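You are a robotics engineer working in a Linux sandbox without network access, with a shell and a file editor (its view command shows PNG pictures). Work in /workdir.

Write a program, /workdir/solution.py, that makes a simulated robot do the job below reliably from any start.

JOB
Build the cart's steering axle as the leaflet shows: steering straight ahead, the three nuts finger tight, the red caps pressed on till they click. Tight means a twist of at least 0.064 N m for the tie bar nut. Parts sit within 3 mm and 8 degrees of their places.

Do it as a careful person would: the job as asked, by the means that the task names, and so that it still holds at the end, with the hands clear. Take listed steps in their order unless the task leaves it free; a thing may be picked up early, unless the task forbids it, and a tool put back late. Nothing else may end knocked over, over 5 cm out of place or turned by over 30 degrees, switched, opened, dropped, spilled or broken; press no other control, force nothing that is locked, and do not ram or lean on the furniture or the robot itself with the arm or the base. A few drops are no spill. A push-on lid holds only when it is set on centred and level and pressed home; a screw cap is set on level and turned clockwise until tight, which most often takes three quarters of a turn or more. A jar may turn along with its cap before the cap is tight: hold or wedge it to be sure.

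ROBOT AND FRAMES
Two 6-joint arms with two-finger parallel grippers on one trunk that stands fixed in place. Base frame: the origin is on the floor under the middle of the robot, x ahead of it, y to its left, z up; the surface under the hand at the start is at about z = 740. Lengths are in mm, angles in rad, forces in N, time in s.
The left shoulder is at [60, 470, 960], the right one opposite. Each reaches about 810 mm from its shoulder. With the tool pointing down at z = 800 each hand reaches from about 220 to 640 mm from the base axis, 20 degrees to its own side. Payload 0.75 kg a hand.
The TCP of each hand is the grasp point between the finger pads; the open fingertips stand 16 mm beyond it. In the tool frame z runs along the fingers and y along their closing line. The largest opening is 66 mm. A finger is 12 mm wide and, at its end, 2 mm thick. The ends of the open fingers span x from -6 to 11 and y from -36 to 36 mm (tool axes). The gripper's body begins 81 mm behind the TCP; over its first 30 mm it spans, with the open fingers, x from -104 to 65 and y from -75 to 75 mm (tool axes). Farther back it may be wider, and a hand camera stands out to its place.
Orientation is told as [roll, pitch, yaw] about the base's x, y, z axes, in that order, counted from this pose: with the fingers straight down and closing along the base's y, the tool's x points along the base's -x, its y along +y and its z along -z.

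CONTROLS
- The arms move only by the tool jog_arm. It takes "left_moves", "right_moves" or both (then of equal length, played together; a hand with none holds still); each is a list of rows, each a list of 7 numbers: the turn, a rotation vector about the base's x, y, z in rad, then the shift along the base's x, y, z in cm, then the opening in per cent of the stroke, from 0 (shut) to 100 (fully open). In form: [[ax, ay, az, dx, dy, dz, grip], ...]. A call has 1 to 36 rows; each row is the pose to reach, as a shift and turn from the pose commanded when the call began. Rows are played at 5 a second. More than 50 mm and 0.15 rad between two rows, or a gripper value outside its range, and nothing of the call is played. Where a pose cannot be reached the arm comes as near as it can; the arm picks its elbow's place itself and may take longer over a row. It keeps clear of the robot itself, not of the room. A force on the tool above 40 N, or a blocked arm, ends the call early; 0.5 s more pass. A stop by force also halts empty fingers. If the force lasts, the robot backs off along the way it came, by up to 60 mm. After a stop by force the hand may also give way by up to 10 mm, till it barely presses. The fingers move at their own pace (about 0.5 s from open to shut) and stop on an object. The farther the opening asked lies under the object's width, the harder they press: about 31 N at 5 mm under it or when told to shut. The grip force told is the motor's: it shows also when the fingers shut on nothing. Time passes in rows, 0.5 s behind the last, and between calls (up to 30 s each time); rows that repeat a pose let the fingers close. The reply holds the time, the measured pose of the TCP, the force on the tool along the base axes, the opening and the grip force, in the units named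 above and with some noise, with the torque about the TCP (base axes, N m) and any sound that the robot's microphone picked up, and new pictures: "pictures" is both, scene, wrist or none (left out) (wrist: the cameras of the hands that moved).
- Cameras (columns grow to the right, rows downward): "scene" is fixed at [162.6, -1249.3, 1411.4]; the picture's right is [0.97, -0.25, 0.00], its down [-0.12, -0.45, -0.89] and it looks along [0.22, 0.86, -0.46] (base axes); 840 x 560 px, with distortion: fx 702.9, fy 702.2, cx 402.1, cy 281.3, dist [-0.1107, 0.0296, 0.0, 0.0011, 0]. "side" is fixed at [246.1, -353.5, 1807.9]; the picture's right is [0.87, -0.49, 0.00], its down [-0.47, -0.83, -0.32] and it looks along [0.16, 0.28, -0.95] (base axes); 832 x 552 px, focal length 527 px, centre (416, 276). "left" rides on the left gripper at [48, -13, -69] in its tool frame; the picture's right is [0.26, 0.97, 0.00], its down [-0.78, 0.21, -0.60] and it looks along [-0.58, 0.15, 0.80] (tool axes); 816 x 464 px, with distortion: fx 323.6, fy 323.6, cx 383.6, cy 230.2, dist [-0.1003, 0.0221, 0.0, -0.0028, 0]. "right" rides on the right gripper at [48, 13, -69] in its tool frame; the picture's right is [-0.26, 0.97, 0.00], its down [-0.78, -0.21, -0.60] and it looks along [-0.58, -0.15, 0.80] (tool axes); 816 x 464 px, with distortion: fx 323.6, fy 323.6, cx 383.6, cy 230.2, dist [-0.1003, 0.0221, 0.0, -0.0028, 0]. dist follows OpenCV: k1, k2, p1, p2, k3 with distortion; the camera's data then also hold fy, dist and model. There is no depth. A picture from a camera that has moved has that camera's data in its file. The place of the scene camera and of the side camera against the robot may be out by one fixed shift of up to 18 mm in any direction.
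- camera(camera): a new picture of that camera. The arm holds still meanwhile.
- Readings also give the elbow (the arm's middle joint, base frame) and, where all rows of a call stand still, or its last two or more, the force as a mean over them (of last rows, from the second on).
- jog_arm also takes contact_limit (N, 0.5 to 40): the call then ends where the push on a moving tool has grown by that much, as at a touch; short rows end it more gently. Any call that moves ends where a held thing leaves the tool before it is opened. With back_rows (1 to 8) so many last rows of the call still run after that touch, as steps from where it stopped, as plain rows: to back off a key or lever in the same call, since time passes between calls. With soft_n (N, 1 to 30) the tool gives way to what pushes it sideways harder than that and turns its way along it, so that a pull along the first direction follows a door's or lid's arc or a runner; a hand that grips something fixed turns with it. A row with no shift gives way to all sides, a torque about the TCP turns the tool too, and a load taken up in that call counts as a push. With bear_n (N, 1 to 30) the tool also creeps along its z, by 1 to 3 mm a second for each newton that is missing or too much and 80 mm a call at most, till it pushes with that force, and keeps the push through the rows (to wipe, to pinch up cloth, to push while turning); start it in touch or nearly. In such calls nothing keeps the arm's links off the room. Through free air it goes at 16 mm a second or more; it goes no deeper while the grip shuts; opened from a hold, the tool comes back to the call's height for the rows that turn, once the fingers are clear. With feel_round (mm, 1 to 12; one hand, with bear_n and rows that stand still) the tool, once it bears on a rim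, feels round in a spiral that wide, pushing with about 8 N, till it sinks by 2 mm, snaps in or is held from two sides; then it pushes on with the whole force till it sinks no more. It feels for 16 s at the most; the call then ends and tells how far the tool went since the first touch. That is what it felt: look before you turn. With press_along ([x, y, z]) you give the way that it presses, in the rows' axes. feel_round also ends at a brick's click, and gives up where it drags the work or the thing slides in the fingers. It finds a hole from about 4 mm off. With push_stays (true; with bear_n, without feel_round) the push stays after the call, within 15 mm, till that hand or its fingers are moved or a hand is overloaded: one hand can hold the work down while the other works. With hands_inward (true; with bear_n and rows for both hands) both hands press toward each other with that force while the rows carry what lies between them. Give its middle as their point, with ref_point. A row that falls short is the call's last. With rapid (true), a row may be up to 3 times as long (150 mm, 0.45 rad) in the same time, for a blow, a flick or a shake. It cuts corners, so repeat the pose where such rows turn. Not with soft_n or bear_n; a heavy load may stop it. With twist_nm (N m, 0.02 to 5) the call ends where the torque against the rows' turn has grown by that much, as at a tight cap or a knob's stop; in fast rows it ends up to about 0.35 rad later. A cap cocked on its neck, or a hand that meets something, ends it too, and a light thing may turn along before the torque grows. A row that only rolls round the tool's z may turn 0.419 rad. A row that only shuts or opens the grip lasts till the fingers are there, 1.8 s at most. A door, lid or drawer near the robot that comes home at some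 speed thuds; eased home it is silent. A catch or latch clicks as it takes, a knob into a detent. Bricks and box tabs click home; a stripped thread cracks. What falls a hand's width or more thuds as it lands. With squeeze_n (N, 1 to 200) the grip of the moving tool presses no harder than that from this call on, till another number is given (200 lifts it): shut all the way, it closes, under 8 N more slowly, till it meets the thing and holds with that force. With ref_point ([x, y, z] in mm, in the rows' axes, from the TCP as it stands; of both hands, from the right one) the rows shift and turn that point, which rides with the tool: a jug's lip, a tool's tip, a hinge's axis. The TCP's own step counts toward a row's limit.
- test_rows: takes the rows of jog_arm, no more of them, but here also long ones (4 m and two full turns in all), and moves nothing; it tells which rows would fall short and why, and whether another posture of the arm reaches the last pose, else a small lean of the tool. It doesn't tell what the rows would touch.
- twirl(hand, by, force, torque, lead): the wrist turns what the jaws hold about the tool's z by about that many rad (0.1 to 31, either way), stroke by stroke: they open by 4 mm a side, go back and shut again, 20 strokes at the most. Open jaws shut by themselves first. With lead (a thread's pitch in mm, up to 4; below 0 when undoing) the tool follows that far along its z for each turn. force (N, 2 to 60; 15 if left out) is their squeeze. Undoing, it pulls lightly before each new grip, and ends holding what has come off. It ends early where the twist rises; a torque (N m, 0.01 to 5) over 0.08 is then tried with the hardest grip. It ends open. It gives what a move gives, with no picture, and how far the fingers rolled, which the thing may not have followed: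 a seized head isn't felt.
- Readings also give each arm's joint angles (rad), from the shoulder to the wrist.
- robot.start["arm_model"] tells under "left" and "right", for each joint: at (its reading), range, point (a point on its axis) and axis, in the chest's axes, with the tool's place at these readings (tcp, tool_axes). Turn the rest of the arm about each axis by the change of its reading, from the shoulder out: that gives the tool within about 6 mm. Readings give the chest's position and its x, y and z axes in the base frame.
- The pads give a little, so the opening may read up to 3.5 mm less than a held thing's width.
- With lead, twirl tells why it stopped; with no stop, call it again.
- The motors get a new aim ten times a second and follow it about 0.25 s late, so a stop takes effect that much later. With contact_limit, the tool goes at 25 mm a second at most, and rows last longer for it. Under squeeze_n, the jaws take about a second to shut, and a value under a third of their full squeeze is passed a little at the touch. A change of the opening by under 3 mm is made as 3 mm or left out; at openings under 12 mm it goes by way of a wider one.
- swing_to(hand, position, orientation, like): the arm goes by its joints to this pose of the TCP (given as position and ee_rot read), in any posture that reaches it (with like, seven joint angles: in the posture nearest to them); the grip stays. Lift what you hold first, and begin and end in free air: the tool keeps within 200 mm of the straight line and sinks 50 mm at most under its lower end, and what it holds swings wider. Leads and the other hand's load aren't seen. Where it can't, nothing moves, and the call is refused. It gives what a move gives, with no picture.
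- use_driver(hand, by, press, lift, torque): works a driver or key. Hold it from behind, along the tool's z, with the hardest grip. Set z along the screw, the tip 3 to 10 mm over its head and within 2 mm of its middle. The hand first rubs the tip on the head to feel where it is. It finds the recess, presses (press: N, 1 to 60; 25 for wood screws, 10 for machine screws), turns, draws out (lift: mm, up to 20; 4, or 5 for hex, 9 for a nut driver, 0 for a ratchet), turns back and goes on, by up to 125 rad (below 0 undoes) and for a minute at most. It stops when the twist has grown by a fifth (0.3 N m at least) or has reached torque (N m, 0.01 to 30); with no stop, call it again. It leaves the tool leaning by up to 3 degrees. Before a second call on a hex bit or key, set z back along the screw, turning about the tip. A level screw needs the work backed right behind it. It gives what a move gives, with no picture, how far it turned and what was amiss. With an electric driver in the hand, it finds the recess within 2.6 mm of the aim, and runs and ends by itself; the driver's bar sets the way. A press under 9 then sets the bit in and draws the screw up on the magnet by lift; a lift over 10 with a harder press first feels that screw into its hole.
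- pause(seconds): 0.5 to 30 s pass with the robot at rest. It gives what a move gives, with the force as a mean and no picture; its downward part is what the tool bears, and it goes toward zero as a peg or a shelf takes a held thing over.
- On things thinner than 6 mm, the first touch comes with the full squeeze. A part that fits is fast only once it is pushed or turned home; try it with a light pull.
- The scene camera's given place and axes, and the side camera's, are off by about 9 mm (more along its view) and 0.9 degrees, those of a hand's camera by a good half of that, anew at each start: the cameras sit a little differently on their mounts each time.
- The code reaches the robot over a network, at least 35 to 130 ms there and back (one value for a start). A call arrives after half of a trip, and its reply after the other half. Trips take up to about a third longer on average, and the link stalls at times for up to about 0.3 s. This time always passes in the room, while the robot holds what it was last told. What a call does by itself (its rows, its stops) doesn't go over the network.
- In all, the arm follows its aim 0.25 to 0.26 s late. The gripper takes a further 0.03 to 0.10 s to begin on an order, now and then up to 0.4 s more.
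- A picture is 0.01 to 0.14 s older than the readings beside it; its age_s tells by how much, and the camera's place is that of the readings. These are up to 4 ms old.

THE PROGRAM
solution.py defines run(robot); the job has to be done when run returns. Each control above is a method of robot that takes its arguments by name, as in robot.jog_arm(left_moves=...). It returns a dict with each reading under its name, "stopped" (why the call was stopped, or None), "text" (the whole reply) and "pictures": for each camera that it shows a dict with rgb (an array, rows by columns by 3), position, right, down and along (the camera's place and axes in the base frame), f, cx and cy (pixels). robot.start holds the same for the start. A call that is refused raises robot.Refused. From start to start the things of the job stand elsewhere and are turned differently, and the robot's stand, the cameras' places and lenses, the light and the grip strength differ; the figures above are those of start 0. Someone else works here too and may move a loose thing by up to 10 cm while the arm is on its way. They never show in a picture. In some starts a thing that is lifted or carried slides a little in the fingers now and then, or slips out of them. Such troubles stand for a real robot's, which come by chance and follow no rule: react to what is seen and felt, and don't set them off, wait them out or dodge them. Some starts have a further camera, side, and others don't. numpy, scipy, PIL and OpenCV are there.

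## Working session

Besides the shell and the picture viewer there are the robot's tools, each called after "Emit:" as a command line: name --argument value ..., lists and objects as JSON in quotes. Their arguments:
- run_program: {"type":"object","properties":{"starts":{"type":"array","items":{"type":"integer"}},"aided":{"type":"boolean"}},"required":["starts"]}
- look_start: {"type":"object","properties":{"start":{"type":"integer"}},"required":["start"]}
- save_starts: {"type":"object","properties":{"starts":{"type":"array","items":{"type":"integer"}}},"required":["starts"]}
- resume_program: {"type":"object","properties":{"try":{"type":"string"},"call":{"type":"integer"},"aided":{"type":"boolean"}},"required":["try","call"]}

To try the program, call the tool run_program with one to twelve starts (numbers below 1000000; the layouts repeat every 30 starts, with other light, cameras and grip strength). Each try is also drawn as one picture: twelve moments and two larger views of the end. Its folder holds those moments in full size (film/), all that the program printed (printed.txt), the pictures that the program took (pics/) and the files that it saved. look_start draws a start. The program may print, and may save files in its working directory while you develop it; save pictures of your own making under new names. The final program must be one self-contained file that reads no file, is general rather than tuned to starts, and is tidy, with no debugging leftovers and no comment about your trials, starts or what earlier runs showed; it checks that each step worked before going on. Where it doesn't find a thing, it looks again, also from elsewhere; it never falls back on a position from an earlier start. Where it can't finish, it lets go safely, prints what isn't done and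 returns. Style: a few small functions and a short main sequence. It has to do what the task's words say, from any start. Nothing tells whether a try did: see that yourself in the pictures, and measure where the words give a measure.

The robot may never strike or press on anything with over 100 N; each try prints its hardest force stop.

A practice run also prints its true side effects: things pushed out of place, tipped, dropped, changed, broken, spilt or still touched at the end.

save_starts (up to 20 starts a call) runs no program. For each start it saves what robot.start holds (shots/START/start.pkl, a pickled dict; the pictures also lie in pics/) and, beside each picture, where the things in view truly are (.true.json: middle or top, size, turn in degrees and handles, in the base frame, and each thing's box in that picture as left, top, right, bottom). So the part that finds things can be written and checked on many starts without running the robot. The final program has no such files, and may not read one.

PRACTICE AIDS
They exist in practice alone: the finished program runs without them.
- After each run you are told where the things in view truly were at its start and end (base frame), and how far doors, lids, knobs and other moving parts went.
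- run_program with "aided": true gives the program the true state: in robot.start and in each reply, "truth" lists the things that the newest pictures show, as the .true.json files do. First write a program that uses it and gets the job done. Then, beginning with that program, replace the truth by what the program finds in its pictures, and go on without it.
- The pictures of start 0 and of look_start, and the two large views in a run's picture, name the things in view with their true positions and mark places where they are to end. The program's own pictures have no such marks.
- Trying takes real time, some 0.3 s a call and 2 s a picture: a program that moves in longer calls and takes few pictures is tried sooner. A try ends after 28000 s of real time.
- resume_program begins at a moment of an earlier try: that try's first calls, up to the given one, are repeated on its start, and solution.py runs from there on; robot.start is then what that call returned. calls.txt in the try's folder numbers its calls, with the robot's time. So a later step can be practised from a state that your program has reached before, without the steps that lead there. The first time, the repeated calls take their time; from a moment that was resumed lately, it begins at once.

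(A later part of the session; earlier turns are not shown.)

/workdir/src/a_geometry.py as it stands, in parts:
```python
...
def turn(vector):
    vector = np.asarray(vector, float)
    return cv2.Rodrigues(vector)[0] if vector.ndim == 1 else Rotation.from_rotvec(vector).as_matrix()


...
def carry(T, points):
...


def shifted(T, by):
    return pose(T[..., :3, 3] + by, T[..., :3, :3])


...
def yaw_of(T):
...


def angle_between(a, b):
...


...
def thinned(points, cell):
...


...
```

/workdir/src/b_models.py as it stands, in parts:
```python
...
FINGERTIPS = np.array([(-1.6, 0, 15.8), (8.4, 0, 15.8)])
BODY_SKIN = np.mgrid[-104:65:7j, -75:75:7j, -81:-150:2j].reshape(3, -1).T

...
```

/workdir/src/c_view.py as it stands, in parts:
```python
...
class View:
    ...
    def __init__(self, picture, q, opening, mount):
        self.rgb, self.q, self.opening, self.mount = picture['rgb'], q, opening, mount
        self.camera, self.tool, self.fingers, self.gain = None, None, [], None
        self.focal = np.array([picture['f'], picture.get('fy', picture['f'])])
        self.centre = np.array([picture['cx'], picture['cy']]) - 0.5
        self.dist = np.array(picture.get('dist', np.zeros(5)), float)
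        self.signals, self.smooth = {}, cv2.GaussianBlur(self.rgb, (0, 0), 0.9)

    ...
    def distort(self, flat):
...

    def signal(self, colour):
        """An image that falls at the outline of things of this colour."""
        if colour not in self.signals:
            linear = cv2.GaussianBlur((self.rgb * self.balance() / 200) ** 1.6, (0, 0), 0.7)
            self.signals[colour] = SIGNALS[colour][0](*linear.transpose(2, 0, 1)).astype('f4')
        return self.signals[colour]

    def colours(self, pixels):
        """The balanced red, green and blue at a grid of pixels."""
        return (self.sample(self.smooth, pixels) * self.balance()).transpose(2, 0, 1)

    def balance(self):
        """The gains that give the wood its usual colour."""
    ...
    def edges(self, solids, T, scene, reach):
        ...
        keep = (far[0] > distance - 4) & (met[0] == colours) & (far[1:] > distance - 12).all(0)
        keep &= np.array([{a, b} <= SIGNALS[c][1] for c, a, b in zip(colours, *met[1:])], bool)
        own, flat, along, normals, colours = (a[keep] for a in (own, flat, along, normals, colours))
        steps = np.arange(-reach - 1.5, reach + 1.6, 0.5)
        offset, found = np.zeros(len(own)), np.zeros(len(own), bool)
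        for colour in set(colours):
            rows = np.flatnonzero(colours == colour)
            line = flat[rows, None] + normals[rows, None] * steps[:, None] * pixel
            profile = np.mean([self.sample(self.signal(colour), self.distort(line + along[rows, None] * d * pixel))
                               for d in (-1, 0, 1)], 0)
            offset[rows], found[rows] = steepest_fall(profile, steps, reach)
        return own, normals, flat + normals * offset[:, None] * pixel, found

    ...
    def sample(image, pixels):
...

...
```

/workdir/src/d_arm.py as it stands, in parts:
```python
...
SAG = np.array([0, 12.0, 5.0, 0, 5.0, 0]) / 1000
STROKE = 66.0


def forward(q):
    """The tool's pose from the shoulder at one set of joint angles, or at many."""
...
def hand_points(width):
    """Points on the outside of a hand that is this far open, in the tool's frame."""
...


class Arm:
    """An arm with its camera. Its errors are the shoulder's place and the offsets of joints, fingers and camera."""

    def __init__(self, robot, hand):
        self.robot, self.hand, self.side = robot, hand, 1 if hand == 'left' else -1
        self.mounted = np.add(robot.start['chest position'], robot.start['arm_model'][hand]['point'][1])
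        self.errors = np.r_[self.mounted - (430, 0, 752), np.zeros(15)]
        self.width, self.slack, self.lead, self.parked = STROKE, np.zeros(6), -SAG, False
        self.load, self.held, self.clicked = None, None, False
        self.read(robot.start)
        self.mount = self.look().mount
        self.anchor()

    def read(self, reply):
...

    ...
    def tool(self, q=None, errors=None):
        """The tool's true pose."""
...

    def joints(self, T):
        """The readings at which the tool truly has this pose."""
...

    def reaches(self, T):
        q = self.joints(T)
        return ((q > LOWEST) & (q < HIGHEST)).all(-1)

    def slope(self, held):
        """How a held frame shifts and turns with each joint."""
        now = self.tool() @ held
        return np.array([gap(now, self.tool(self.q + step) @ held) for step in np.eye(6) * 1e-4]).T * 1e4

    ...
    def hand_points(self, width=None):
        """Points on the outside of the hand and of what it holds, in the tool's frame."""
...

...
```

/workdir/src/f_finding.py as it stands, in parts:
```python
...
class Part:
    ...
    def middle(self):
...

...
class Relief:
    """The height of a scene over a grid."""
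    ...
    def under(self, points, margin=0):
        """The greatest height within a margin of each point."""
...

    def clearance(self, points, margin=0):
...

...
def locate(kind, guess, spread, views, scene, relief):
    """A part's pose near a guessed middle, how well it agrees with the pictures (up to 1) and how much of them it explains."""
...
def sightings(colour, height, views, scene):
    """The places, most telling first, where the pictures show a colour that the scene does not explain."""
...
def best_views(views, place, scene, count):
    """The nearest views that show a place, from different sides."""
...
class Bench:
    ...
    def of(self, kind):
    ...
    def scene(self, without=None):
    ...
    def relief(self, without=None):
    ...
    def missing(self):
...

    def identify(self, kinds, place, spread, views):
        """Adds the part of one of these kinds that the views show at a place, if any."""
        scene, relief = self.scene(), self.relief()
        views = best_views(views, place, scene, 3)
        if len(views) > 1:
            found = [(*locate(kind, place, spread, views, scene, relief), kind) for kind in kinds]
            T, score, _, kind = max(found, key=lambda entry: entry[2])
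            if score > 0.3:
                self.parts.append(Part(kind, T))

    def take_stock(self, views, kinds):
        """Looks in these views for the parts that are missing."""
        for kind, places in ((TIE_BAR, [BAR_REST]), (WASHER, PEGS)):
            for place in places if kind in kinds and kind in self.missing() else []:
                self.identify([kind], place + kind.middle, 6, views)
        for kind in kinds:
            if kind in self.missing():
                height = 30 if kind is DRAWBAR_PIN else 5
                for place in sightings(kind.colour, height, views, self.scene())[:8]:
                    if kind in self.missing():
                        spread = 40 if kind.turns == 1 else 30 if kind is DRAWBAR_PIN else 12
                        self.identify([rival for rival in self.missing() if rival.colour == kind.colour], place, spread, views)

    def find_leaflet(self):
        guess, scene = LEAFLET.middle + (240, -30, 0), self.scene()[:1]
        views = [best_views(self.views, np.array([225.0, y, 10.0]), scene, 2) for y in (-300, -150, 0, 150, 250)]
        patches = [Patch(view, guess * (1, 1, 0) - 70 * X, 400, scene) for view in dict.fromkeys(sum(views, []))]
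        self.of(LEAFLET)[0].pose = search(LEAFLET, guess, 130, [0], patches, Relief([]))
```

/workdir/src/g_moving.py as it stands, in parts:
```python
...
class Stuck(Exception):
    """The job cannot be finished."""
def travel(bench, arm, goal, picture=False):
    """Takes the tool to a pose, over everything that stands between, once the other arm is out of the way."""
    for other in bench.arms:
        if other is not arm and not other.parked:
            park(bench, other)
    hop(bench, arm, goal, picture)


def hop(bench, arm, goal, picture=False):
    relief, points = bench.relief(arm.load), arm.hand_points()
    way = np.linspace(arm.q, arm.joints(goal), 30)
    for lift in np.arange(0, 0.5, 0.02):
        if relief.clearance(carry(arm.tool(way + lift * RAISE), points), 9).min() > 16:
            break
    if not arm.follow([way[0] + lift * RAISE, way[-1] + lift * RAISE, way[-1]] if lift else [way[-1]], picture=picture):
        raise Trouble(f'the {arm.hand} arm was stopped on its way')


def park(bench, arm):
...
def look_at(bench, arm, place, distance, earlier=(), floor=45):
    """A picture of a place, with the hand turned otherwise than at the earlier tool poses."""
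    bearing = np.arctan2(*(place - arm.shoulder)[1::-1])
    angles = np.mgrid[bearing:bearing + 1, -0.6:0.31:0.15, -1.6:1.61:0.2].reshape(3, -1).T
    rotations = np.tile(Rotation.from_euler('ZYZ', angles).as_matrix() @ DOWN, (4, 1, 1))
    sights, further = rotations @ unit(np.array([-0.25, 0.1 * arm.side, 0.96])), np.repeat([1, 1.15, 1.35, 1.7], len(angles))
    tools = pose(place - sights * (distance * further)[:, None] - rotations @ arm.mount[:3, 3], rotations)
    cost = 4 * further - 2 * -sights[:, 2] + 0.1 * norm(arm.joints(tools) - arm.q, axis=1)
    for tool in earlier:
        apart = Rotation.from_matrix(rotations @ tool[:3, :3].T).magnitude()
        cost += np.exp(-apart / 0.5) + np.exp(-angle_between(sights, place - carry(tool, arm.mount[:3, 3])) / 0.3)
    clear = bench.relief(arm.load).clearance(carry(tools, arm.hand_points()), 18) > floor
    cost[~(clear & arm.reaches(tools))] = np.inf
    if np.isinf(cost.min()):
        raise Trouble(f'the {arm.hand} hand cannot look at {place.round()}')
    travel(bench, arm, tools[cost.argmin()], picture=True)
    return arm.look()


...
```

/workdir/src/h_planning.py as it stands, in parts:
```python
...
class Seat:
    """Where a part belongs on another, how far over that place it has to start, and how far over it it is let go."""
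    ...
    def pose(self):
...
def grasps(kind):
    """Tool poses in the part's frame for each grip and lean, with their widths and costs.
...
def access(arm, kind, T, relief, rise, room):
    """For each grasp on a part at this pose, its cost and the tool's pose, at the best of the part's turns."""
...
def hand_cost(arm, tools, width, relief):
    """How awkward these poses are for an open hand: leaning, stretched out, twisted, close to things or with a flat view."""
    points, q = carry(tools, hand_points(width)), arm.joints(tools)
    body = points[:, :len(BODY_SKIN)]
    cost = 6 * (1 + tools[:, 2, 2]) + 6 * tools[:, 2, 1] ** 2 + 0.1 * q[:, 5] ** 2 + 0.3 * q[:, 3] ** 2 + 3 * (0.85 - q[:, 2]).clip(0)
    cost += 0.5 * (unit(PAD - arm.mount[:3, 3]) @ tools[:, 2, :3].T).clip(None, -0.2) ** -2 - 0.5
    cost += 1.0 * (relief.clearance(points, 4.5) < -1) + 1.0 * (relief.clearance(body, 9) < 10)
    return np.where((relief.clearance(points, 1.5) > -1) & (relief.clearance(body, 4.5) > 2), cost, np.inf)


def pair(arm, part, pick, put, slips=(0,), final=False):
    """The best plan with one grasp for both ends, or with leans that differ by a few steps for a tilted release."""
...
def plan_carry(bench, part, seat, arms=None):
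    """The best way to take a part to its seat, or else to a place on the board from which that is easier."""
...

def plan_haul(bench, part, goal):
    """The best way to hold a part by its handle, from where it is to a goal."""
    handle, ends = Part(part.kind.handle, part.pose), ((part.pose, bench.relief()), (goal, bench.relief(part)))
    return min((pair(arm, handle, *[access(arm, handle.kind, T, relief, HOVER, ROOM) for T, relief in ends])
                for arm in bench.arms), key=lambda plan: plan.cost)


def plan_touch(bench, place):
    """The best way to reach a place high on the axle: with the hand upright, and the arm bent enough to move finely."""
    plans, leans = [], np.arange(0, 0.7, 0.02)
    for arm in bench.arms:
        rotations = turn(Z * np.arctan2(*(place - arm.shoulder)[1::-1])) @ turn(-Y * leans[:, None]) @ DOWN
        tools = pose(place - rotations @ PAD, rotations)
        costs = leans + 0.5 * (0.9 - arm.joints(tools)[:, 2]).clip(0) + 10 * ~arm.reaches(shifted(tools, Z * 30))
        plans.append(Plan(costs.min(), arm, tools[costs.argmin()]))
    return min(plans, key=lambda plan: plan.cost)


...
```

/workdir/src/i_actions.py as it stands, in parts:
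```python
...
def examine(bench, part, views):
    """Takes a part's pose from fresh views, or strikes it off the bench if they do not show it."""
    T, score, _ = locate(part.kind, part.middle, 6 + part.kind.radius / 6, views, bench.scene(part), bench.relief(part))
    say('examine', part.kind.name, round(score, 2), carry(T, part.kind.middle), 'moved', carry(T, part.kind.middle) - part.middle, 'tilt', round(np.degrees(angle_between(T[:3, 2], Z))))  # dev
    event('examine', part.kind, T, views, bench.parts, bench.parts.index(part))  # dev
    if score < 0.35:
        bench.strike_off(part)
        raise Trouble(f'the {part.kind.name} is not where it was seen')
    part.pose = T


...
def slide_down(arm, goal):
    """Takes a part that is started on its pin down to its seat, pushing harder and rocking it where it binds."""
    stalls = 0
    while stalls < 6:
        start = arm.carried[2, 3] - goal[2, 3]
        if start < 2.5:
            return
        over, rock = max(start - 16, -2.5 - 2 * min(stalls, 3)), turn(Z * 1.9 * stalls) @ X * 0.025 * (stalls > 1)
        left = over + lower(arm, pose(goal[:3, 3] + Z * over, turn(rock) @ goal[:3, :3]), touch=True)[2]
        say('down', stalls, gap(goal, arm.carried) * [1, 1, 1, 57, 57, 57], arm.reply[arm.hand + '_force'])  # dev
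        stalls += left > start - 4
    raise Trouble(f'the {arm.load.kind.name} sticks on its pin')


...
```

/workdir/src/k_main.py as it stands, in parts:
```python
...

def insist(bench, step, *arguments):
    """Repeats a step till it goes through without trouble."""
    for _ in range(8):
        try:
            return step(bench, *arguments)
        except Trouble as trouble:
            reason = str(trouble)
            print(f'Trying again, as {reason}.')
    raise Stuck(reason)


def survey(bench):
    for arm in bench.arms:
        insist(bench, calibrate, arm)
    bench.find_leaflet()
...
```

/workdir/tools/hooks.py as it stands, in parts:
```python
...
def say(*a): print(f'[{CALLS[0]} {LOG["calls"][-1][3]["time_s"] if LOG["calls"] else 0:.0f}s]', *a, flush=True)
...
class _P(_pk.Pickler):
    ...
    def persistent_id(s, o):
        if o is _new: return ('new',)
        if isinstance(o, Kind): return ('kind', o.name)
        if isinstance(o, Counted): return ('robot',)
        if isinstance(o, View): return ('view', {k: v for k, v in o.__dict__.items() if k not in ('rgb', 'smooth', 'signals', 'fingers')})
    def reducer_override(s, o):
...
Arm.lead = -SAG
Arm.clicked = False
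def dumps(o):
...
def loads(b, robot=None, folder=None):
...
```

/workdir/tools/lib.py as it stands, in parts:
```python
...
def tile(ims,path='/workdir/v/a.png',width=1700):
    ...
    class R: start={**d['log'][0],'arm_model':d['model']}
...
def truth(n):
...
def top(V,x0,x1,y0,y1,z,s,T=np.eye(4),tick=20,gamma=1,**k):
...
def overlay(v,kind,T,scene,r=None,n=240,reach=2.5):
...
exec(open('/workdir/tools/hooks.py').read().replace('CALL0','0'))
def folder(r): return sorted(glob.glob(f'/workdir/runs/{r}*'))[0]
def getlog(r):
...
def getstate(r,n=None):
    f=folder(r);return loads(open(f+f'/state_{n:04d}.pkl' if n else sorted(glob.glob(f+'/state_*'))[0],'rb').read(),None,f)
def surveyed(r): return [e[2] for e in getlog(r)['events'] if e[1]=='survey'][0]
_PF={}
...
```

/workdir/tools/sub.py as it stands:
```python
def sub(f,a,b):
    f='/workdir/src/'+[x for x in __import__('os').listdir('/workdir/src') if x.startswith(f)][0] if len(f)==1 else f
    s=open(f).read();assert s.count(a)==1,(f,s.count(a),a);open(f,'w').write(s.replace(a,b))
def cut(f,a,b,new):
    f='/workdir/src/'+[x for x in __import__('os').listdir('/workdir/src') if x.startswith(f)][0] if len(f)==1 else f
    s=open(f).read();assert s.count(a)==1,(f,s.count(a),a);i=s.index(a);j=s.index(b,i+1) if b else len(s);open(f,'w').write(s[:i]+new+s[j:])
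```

View /workdir/start0/pics/000_scene.png

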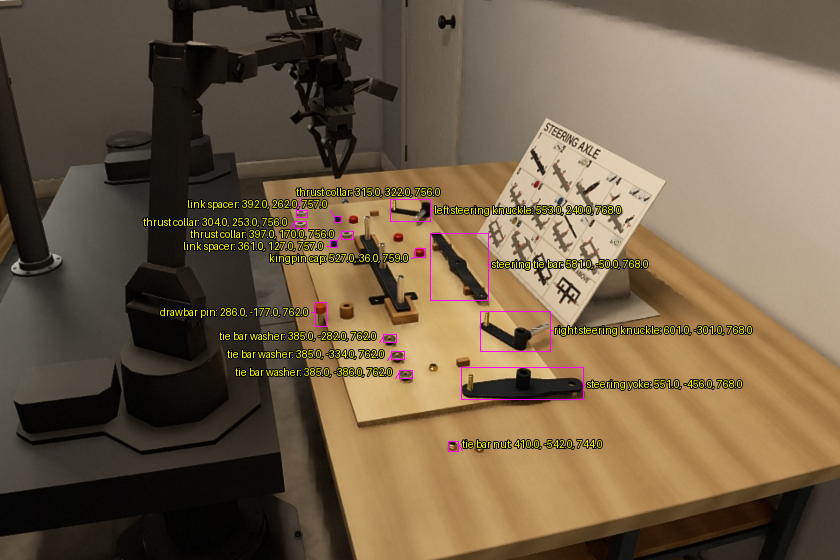

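```bash
cd /workdir; cat > /tmp/e5.py <<'EOF'
exec(open('/workdir/tools/sub.py').read())
# memory: one linear image per view
sub('c',"self.signals, self.smooth = {}, cv2.GaussianBlur(self.rgb, (0, 0), 0.9)","self.smooth = cv2.GaussianBlur(self.rgb, (0, 0), 0.9)")
cut('c',"    def signal(self, colour):","    def colours(",'''    @functools.cached_property
    def linear(self):
        return (8000 * cv2.GaussianBlur((self.rgb * self.balance() / 200) ** 1.6, (0, 0), 0.7)).clip(0, 65535).astype('u2')

    def signal(self, colour, pixels):
        """At a grid of pixels, a value that falls at the outline of things of this colour."""
        return SIGNALS[colour][0](*self.sample(self.linear, pixels).transpose(2, 0, 1) / 8000)

''')
sub('c',"""np.mean([self.sample(self.signal(colour), self.distort(line + along[rows, None] * d * pixel))
                               for d in (-1, 0, 1)], 0)""","np.mean([self.signal(colour, self.distort(line + along[rows, None] * d * pixel)) for d in (-1, 0, 1)], 0)")
# the robot's deck
sub('b',"BODY_SKIN = np.mgrid[-104:65:7j, -75:75:7j, -81:-150:2j].reshape(3, -1).T","BODY_SKIN = np.vstack([np.mgrid[x:65:6j, -75:75:7j, z:z + 1].reshape(3, -1).T for x, z in ((-35, -81), (-104, -100), (-104, -150))])")
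sub('d','''class Arm:
''','''def clears_deck(q):
    """Whether the hand keeps off the deck on which the arms stand."""
    points = carry(forward(q), DECK_SKIN)
    return ((points[..., 0] > 125) | (points[..., 2] > -104)).all(-1)


class Arm:
''')
sub('d',"STROKE = 66.0\n","STROKE = 66.0\nDECK_SKIN = np.vstack([thinned(hand_points(STROKE), 18)])\n") if False else None
sub('d',"points = carry(forward(q), DECK_SKIN)","points = carry(forward(q), hand_points(50))")
sub('d',"return ((q > LOWEST) & (q < HIGHEST)).all(-1)","return ((q > LOWEST) & (q < HIGHEST)).all(-1) & clears_deck(q)")
sub('g',"if relief.clearance(carry(arm.tool(way + lift * RAISE), points), 9).min() > 16:","if relief.clearance(carry(arm.tool(way + lift * RAISE), points), 9).min() > 16 and clears_deck(way + lift * RAISE).all():")
# retries take other poses
sub('d',"self.load, self.held, self.clicked = None, None, False","self.load, self.held, self.clicked, self.aims, self.shunned = None, None, False, [], []")
sub('d','''    def slope(self, held):''','''    def dislike(self, tools):
        """How much these poses resemble those of attempts that have failed."""
        return sum(np.exp(-norm((tools - T)[:, :2, 3] / 30, axis=1) ** 2 - norm((tools - T)[:, :3, :3] / 0.45, axis=(1, 2)) ** 2)
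                   for T in self.shunned)

    def slope(self, held):''')
sub('g',"""            park(bench, other)
    hop(""","""            park(bench, other)
    arm.aims.append(goal)
    hop(""")
sub('g',"cost = 4 * further - 2 * -sights[:, 2] + 0.1 * norm(arm.joints(tools) - arm.q, axis=1)","cost = 4 * further + 2 * sights[:, 2] + 0.1 * norm(arm.joints(tools) - arm.q, axis=1) + arm.dislike(tools)")
sub('h',"cost += 1.0 * (relief.clearance(points, 4.5) < -1) + 1.0 * (relief.clearance(body, 9) < 10)","cost += 1.0 * (relief.clearance(points, 4.5) < -1) + 1.0 * (relief.clearance(body, 9) < 10) + arm.dislike(tools)")
cut('k','def insist','def survey','''def insist(bench, step, *arguments):
    """Repeats a step till it goes through without trouble, each time in other ways than those that failed."""
    for attempt in range(8):
        for arm in bench.arms:
            arm.aims, arm.shunned = [], arm.shunned + arm.aims if attempt else []
        try:
            return step(bench, *arguments)
        except Trouble as trouble:
            reason = str(trouble)
            print(f'Trying again, as {reason}.')
    raise Stuck(reason)


''')
# stalls just over the seat
sub('i',"        if start < 2.5:\n","        if start < (2.5 if stalls < 2 else 5):\n")
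# hauls must not unwind the wrist
cut('h','def plan_haul','def plan_touch','''def plan_haul(bench, part, goal):
    """The best way to hold a part by its handle, from where it is to a goal, with no need to unwind the wrist between."""
    handle, ends, plans = Part(part.kind.handle, part.pose), ((part.pose, bench.relief()), (goal, bench.relief(part))), []
    for arm in bench.arms:
        pick, put = (access(arm, handle.kind, T, relief, HOVER, ROOM) for T, relief in ends)
        pick[0][abs(arm.joints(pick[1]) - arm.joints(put[1]))[..., 5] > np.pi] = np.inf
        plans.append(pair(arm, handle, pick, put))
    return min(plans, key=lambda plan: plan.cost)


''')
sub('f',"            if score > 0.3:","            say('identify', kind.name, place[:2].round(), carry(T, kind.middle).round(), round(score, 2), round(np.degrees(angle_between(T[:3, 2], Z))))  # dev\n            if score > 0.1:")
sub('i',"if score < 0.35:","if score < (0 if part.kind.turns > 1 else 0.3):")
EOF
python3 /tmp/e5.py && sed -i "s/('rgb', 'smooth', 'signals', 'fingers')/('rgb', 'smooth', 'linear', 'fingers')/; s/^Arm.clicked = False/Arm.clicked = False\nArm.shunned = ()\nArm.aims = []/" tools/hooks.py && python3 - <<'EOF'
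exec(open('/workdir/tools/lib.py').read())
print(len(hand_points(50)),len(BODY_SKIN))
b=getstate('024_start0');a=b.arms[0]
t=time.time();p=plan_carry(b,b.of(COLLAR)[0],Seat(b.beam,(0,-140,BEAM_TOP),50));print(p.cost,time.time()-t)
t=time.time();p=plan_haul(b,b.of(TIE_BAR)[0],pose(np.add(BAR_REST,(-10,40,0))));print(p.cost,time.time()-t)
EOF
```

```text
452 126
2.643513882297972 0.8585329055786133
2.444763921041459 0.23172283172607422
```

```bash
cd /workdir; cat > tools/stock.py <<'EOF'
"""stock.py RUN...: redo take_stock on logged survey views; saves v/stock_N.pkl; compares with the truth"""
exec(open('/workdir/tools/lib.py').read())
NAME={'thrust collar':COLLAR,'link spacer':SPACER,'kingpin cap':CAP,'tie bar nut':NUT,'tie bar washer':WASHER,'drawbar pin':DRAWBAR_PIN,'steering yoke':YOKE,'left steering knuckle':LEFT_KNUCKLE,'right steering knuckle':RIGHT_KNUCKLE,'steering tie bar':TIE_BAR}
for r in sys.argv[1:]:
    s=int(r.split('start')[1]);V=surveyed(r+'/' if 0 else r);b=getstate(r);b.parts=b.parts[:1];out=[]
    say=lambda *a:out.append(a)
    t=time.time();b.take_stock(V,b.missing());open(f'v/stock_{s}.pkl','wb').write(dumps(b))
    print(r,'%.0fs'%(time.time()-t),'missing',[k.name for k in b.missing()])
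    print('   low',[(a[1][-6:],a[3][:2].tolist(),a[4]) for a in out if -0.3<a[4]<0.5])
    for t in truth(s):
        k=NAME.get(t['name'])
        if k:
            p=min(b.of(k),key=lambda p:norm(p.middle-t['p']),default=None)
            if p is None or norm((p.middle-t['p'])[:2])>(5 if k.turns>1 else 22): print('   NOT',t['name'],t['p'],t.get('tilt'))
            elif abs(np.degrees(p.tilt)-(min(t.get('tilt',0),180-t.get('tilt',0)) if k.even else t.get('tilt',0)))>20: print('   TILT',t['name'],t['p'],t.get('tilt'),round(np.degrees(p.tilt)))
EOF
sed -i "s#def folder(r): return sorted(glob.glob(f'/workdir/runs/{r}\*'))\[0\]#def folder(r): return sorted(glob.glob(f'/workdir/runs/{r}*'),key=lambda p:(len(p),p))[0]#" tools/lib.py
(python3 tools/stock.py 024_start0 024_start4 024_start7 024_start11 > /tmp/o1 2>&1 &  python3 tools/stock.py 024_start13 024_start15 024_start23 024_start24 > /tmp/o2 2>&1; wait); cat /tmp/o1 /tmp/o2
```

```text
024_start0 47s missing []
   low [('nut', [152.0, 6.0], np.float64(-0.22)), ('nut', [137.0, -95.0], np.float64(0.0)), ('nut', [139.0, -60.0], np.float64(0.24))]
   TILT tie bar nut [ -20. -492.   -8.] 0 180
024_start4 45s missing []
   low [('collar', [254.0, 97.0], np.float64(0.49))]
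   NOT thrust collar [-91. 322.   4.] 0
024_start7 40s missing []
   low [('yoke', [233.0, 42.0], np.float64(0.0)), ('collar', [258.0, -148.0], np.float64(0.22)), ('nut', [82.0, -386.0], np.float64(0.33))]
   NOT thrust collar [-133.  386.    4.] 0
024_start11 36s missing []
   low [('yoke', [140.0, 90.0], np.float64(-0.07)), ('spacer', [92.0, 130.0], np.float64(0.48))]
024_start13 42s missing []
   low [('spacer', [-54.0, 306.0], np.float64(0.22)), ('spacer', [-48.0, 360.0], np.float64(0.22)), ('nut', [139.0, -28.0], np.float64(-0.03)), ('nut', [137.0, 78.0], np.float64(0.0)), ('nut', [-40.0, -368.0], np.float64(0.38)), ('nut', [133.0, -98.0], np.float64(-0.03)), ('nut', [150.0, 93.0], np.float64(-0.0))]
   TILT link spacer [-49. 360.   5.] 0 90
024_start15 49s missing []
   low [('spacer', [74.0, 170.0], np.float64(0.45)), ('spacer', [17.0, 317.0], np.float64(0.47)), ('nut', [146.0, -37.0], np.float64(-0.01)), ('nut', [172.0, 60.0], np.float64(-0.26)), ('nut', [136.0, -33.0], np.float64(-0.21)), ('nut', [130.0, -94.0], np.float64(0.0))]
024_start23 53s missing []
   low [('spacer', [-87.0, 50.0], np.float64(0.44)), ('spacer', [-116.0, 274.0], np.float64(0.42)), ('nut', [164.0, -93.0], np.float64(0.0)), ('nut', [142.0, 94.0], np.float64(-0.02)), ('nut', [57.0, -465.0], np.float64(0.46))]
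024_start24 38s missing []
   low [('collar', [250.0, -90.0], np.float64(0.27)), ('nut', [-85.0, -338.0], np.float64(0.38)), ('nut', [-97.0, -424.0], np.float64(0.47))]
   NOT thrust collar [ 44. 416.   4.] 0
```

```bash
cd /workdir; cat > /tmp/k9.py <<'EOF'
exec(open('/workdir/tools/lib.py').read())
ims=[]
for s,kind,place in ((4,COLLAR,(254,97,-8)),(7,COLLAR,(258,-148,-8)),(24,COLLAR,(250,-90,-8)),(0,NUT,(139,-60,4))):
    r=f'024_start{s}';V=surveyed(r);b=loads(open(f'v/stock_{s}.pkl','rb').read());place=np.array(place,float)
    p=min(b.of(kind),key=lambda p:norm(p.middle-place));sc=b.scene(p);print(s,b.parts[0].pose[:3,3],yaw_of(b.parts[0].pose),p.middle)
    for v in best_views(V,place,sc,3):
        im=overlay(v,kind,p.pose,sc,r=60,n=260);cv2.putText(im,f'{s}',(2,12),0,.4,(255,255,255));ims.append(im)
    ims.append(top(V,150,400,-350,350,-12,1.0,tick=50))
tile(ims)
EOF
python3 /tmp/k9.py
```

```text
4 [ 287.79 -120.56    1.41] 0.27351209295597084 [253.75  96.72   0.51]
7 [250.69 -17.68   1.41] 0.10929688919300284 [ 257.66 -148.17   -1.07]
24 [274.66 110.32   1.41] -0.10976347835257051 [250.21 -89.71   0.5 ]
0 [267.23 -50.3    1.41] 0.04458162138702442 [138.96 -60.42  12.46]
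```

View /workdir/v/a.png

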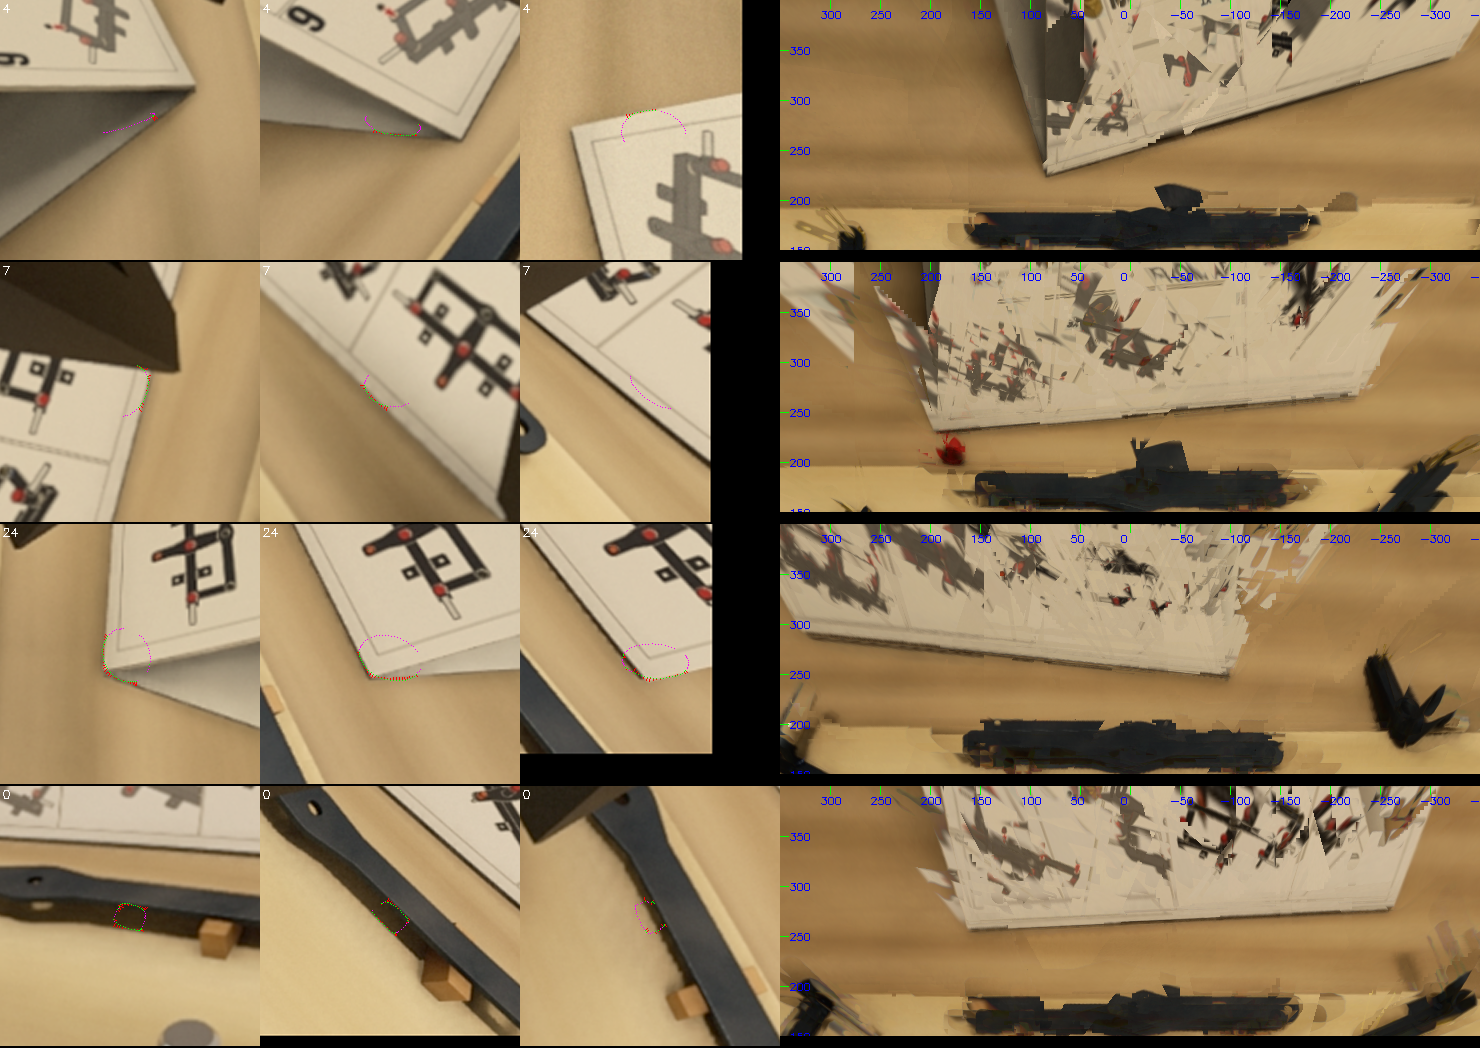

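```bash
cd /workdir; cat > /tmp/e6.py <<'EOF'
exec(open('/workdir/tools/sub.py').read())
cut('f','    def identify(','    def find_leaflet','''    def identify(self, kinds, place, spread, views):
        """The part of one of these kinds that the views show best at a place, and how well they agree with it."""
        scene, relief = self.scene(), self.relief()
        views = best_views(views, place, scene, 3)
        if len(views) < 2:
            return None, -1
        T, score, _, kind = max(((*locate(kind, place, spread, views, scene, relief), kind) for kind in kinds), key=lambda entry: entry[2])
        say('identify', kind.name, place[:2].round(), carry(T, kind.middle).round(), round(score, 2), round(np.degrees(angle_between(T[:3, 2], Z))))  # dev
        on_leaflet = Relief(scene[1:2]).under(carry(T, kind.middle), 6) > TABLE_TOP
        return Part(kind, T), -1 if on_leaflet else score

    def admit(self, part):
        if part.kind in self.missing() and all(norm(part.middle - other.middle) > 10 for other in self.parts):
            self.parts.append(part)

    def take_stock(self, views, kinds):
        """Looks in these views for the parts that are missing. Doubtful finds count only for want of better ones."""
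        for kind in kinds:
            doubtful, spread = [], 40 if kind.turns == 1 else 30 if kind is DRAWBAR_PIN else 12
            places = [(np.add(place, kind.middle), 6) for place in {TIE_BAR: [BAR_REST], WASHER: PEGS}.get(kind, [])]
            if kind in self.missing():
                places += [(place, spread) for place in sightings(kind.colour, 30 if kind is DRAWBAR_PIN else 5, views, self.scene())[:8]]
            for place, spread in places:
                if kind in self.missing():
                    rivals = [rival for rival in self.missing() if rival is kind or (rival.colour == kind.colour and spread > 6)]
                    part, score = self.identify(rivals, place, spread, views)
                    if score > 0.45:
                        self.admit(part)
                    elif score > 0.15:
                        doubtful.append((score, part))
            for _, part in sorted(doubtful, key=lambda entry: -entry[0]):
                self.admit(part)

''')
EOF
python3 /tmp/e6.py
(python3 tools/stock.py 024_start0 024_start4 024_start7 024_start11 > /tmp/o1 2>&1 &  python3 tools/stock.py 024_start13 024_start15 024_start23 024_start24 > /tmp/o2 2>&1; wait); cat /tmp/o1 /tmp/o2
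```

```text
024_start0 56s missing []
   low [('nut', [152.0, 6.0], np.float64(-0.22)), ('nut', [137.0, -95.0], np.float64(0.0)), ('nut', [139.0, -60.0], np.float64(0.24))]
   TILT tie bar nut [ -20. -492.   -8.] 0 180
024_start4 52s missing []
   low [('collar', [254.0, 97.0], np.float64(0.49))]
   NOT thrust collar [-91. 322.   4.] 0
024_start7 55s missing []
   low [('yoke', [233.0, 42.0], np.float64(0.0)), ('collar', [258.0, -148.0], np.float64(0.22)), ('collar', [-190.0, 302.0], np.float64(-0.28)), ('nut', [82.0, -386.0], np.float64(0.33)), ('nut', [170.0, 63.0], np.float64(-0.17)), ('nut', [65.0, 300.0], np.float64(-0.04)), ('nut', [257.0, 20.0], np.float64(0.0))]
024_start11 43s missing []
   low [('yoke', [140.0, 90.0], np.float64(-0.07)), ('spacer', [92.0, 130.0], np.float64(0.48))]
024_start13 50s missing []
   low [('spacer', [-54.0, 306.0], np.float64(0.22)), ('spacer', [-48.0, 360.0], np.float64(0.22)), ('nut', [139.0, -28.0], np.float64(-0.03)), ('nut', [137.0, 78.0], np.float64(0.0)), ('nut', [-40.0, -368.0], np.float64(0.38)), ('nut', [133.0, -98.0], np.float64(-0.03)), ('nut', [150.0, 93.0], np.float64(-0.0))]
   TILT link spacer [-49. 360.   5.] 0 90
024_start15 56s missing []
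   low [('spacer', [74.0, 170.0], np.float64(0.45)), ('spacer', [17.0, 317.0], np.float64(0.47)), ('nut', [146.0, -37.0], np.float64(-0.01)), ('nut', [172.0, 60.0], np.float64(-0.26)), ('nut', [136.0, -33.0], np.float64(-0.21)), ('nut', [130.0, -94.0], np.float64(0.0))]
024_start23 64s missing []
   low [('spacer', [-87.0, 50.0], np.float64(0.44)), ('spacer', [-116.0, 274.0], np.float64(0.42)), ('nut', [164.0, -93.0], np.float64(0.0)), ('nut', [142.0, 94.0], np.float64(-0.02)), ('nut', [57.0, -465.0], np.float64(0.46))]
024_start24 51s missing []
   low [('collar', [250.0, -90.0], np.float64(0.27)), ('nut', [-85.0, -338.0], np.float64(0.38)), ('nut', [-97.0, -424.0], np.float64(0.47)), ('nut', [133.0, -106.0], np.float64(-0.23)), ('nut', [191.0, -269.0], np.float64(-0.01)), ('nut', [427.0, 308.0], np.float64(0.0)), ('nut', [-42.0, -208.0], np.float64(0.02))]
```

```bash
cd /workdir; sed -i 's/under(carry(T, kind.middle), 6) > TABLE_TOP/under(carry(T, kind.middle), 15) > TABLE_TOP/' src/f_finding.py; cat > /tmp/k10.py <<'EOF'
exec(open('/workdir/tools/lib.py').read())
for s in (0,4,7,11,13,15,23,24):
    b=loads(open(f'v/stock_{s}.pkl','rb').read());print(s,[(p.middle.round().tolist(),round(np.degrees(p.tilt))) for p in b.of(NUT)])
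EOF
python3 /tmp/k10.py
```

```text
0 [([6.0, -322.0, 4.0], 0), ([-19.0, -491.0, -8.0], 180), ([17.0, -504.0, -8.0], 0)]
4 [([-9.0, -313.0, 4.0], 0), ([-155.0, -342.0, -8.0], 180), ([-153.0, -275.0, -8.0], 180)]
7 [([9.0, -391.0, 4.0], 0), ([-84.0, -292.0, 4.0], 0), ([82.0, -386.0, 4.0], 0)]
11 [([156.0, -289.0, 4.0], 0), ([105.0, -358.0, 4.0], 0), ([65.0, -393.0, 4.0], 0)]
13 [([26.0, -366.0, 4.0], 0), ([-130.0, -412.0, 4.0], 11), ([-40.0, -368.0, 4.0], 0)]
15 [([56.0, -291.0, 4.0], 0), ([14.0, -304.0, 4.0], 0), ([-134.0, -310.0, 3.0], 154)]
23 [([177.0, -234.0, 2.0], 12), ([57.0, -465.0, -8.0], 0), ([-32.0, -478.0, -8.0], 0)]
24 [([8.0, -303.0, 4.0], 0), ([-97.0, -424.0, -5.0], 84), ([-85.0, -338.0, 4.0], 0)]
```

```bash
cd /workdir; cat > /tmp/k11.py <<'EOF'
exec(open('/workdir/tools/lib.py').read())
for s in range(30):
    T=truth(s);print(s,[(t['p'].tolist(),t.get('tilt')) for t in T if t['name']=='drawbar pin'],'| in zone:',[(t['name'][-6:],t['p'][:2].tolist()) for t in T if abs(t['p'][1])<240 and -105<t['p'][0]<105 and t['name'][-6:] in('collar','spacer','in cap','ar nut')])
EOF
python3 /tmp/k11.py
```

```text
0 [([-144.0, -127.0, 10.0], 0)] | in zone: [('collar', [-33.0, 220.0]), ('spacer', [-69.0, 177.0]), ('in cap', [97.0, 86.0])]
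1 [([-113.0, -184.0, 22.0], 0)] | in zone: [('collar', [74.0, 68.0]), ('spacer', [-79.0, -17.0]), ('in cap', [93.0, 224.0])]
2 [([-150.0, -297.0, 10.0], 0)] | in zone: [('collar', [104.0, 140.0])]
3 [([-146.0, -288.0, 10.0], 0)] | in zone: [('spacer', [-93.0, 118.0]), ('in cap', [-82.0, 36.0])]
4 [([-147.0, -198.0, 10.0], 0)] | in zone: [('collar', [47.0, 225.0])]
5 [([-147.0, -277.0, 10.0], 0)] | in zone: [('collar', [89.0, 85.0]), ('spacer', [53.0, 232.0]), ('in cap', [-80.0, 98.0])]
6 [([-146.0, -25.0, 10.0], 0)] | in zone: [('in cap', [-91.0, 12.0])]
7 [([2.0, -230.0, 22.0], 0)] | in zone: [('collar', [97.0, 201.0])]
8 [([-98.0, -146.0, 22.0], 0)] | in zone: [('spacer', [-90.0, 215.0]), ('collar', [-43.0, 202.0])]
9 [([-123.0, -149.0, 22.0], 0)] | in zone: [('spacer', [28.0, 231.0])]
10 [([-152.0, 9.0, 10.0], 0)] | in zone: [('collar', [74.0, -6.0]), ('collar', [-98.0, -3.0]), ('in cap', [97.0, 153.0])]
11 [([-136.0, -142.0, 22.0], 0)] | in zone: [('collar', [-85.0, 26.0]), ('spacer', [90.0, 130.0]), ('collar', [-16.0, 196.0]), ('spacer', [77.0, 208.0])]
12 [([-151.0, -64.0, 10.0], 0)] | in zone: [('collar', [100.0, 189.0]), ('collar', [75.0, 37.0])]
13 [([-125.0, -138.0, 22.0], 0)] | in zone: [('collar', [79.0, 50.0]), ('spacer', [-104.0, -1.0]), ('in cap', [-18.0, 196.0])]
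14 [([-147.0, -102.0, 10.0], 0)] | in zone: [('collar', [-28.0, 206.0]), ('spacer', [77.0, 16.0]), ('spacer', [102.0, 58.0])]
15 [([73.0, -184.0, 22.0], 0)] | in zone: [('collar', [99.0, 106.0]), ('spacer', [72.0, 170.0]), ('collar', [-13.0, 235.0])]
16 [([-88.0, -180.0, 22.0], 0)] | in zone: [('spacer', [6.0, 188.0]), ('collar', [-97.0, 12.0])]
17 [([-144.0, -224.0, 10.0], 0)] | in zone: [('collar', [81.0, 158.0]), ('spacer', [38.0, 197.0])]
18 [([-143.0, -196.0, 10.0], 0)] | in zone: [('collar', [-88.0, -47.0]), ('spacer', [74.0, 65.0]), ('collar', [52.0, 198.0]), ('spacer', [-70.0, 84.0])]
19 [([-127.0, -171.0, 22.0], 0)] | in zone: [('collar', [-91.0, -4.0]), ('in cap', [72.0, 177.0])]
20 [([-97.0, -154.0, 22.0], 0)] | in zone: [('collar', [63.0, 201.0])]
21 [([-9.0, -199.0, 22.0], 0)] | in zone: [('collar', [81.0, 75.0]), ('collar', [53.0, 236.0]), ('spacer', [-70.0, 11.0])]
22 [([-97.0, -94.0, 22.0], 0)] | in zone: [('collar', [-82.0, 119.0]), ('spacer', [31.0, 206.0])]
23 [([-149.0, -142.0, 10.0], 0)] | in zone: [('collar', [78.0, 220.0]), ('collar', [-85.0, -7.0]), ('spacer', [-89.0, 49.0])]
24 [([-40.0, -195.0, 22.0], 0)] | in zone: [('collar', [101.0, 122.0]), ('spacer', [68.0, 53.0]), ('collar', [86.0, 166.0]), ('spacer', [-49.0, 224.0])]
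25 [([-142.0, -206.0, 10.0], 0)] | in zone: [('collar', [-92.0, 56.0]), ('spacer', [71.0, 167.0])]
26 [([-152.0, 59.0, 10.0], 0)] | in zone: [('collar', [80.0, 53.0]), ('spacer', [82.0, 221.0]), ('spacer', [-101.0, 236.0]), ('in cap', [-101.0, -3.0])]
27 [([-84.0, -206.0, 22.0], 0)] | in zone: [('spacer', [73.0, 0.0]), ('collar', [-56.0, 197.0]), ('spacer', [92.0, 76.0])]
28 [([-136.0, -186.0, 22.0], 0)] | in zone: [('collar', [72.0, 119.0])]
29 [([-149.0, -61.0, 10.0], 0)] | in zone: [('collar', [78.0, 95.0])]
```

```bash
cd /workdir; cat > /tmp/k12.py <<'EOF'
exec(open('/workdir/tools/lib.py').read())
b=loads(open('v/stock_7.pkl','rb').read())
for p in b.of(CAP):
    print(p.middle,np.degrees(p.tilt),p.pose[:3,2])
    for a in b.arms:
        c,t=access(a,CAP,p.pose,b.relief(),HOVER,ROOM);print(a.hand,c.min())
p=max(b.of(CAP),key=lambda p:p.tilt);a=b.arms[1]
own,w,_=grasps(CAP);tools=((p.pose@pose(rotation=turn(Z*np.arange(24)[:,None]*np.pi/12)))[:,None,None]@own).reshape(-1,4,4)
able=(tools[:,2,2]<-0.55)&(abs(tools[:,2,1])<0.45);tools=tools[able];print(len(tools))
r=a.reaches(tools)&a.reaches(shifted(tools,Z*40));print(r.sum());tools=tools[r]
pts=carry(tools,hand_points(34));R=b.relief();n=len(BODY_SKIN)
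print(np.sort(R.clearance(pts[:,n:],1.5))[::-1][:10],np.sort(R.clearance(pts[:,:n],4.5))[::-1][:10])
print(b.parts[0].pose[:3,3],a.shoulder)
EOF
python3 /tmp/k12.py
```

```text
[201.22 174.68  -1.18] 89.99999793273417 [1.   0.07 0.  ]
right inf
left 2.250026134218336
[ -5.32 205.02   7.05] 0.0 [0. 0. 1.]
right inf
left 0.1386540899146953
[-145.18   60.19   -0.75] 45.27712563594405 [-0.7   0.13  0.7 ]
right 0.5310563641012428
left 0.4537700843027026
180
38
[6.27 6.22 6.22 4.2  3.83 3.83 2.46 2.46 2.01 1.74] [42.98 42.98 41.45 40.55 40.55 27.92 27.92 24.66 24.27 23.09]
[250.69 -17.68   1.41] [-374.57  519.47  208.26]
```

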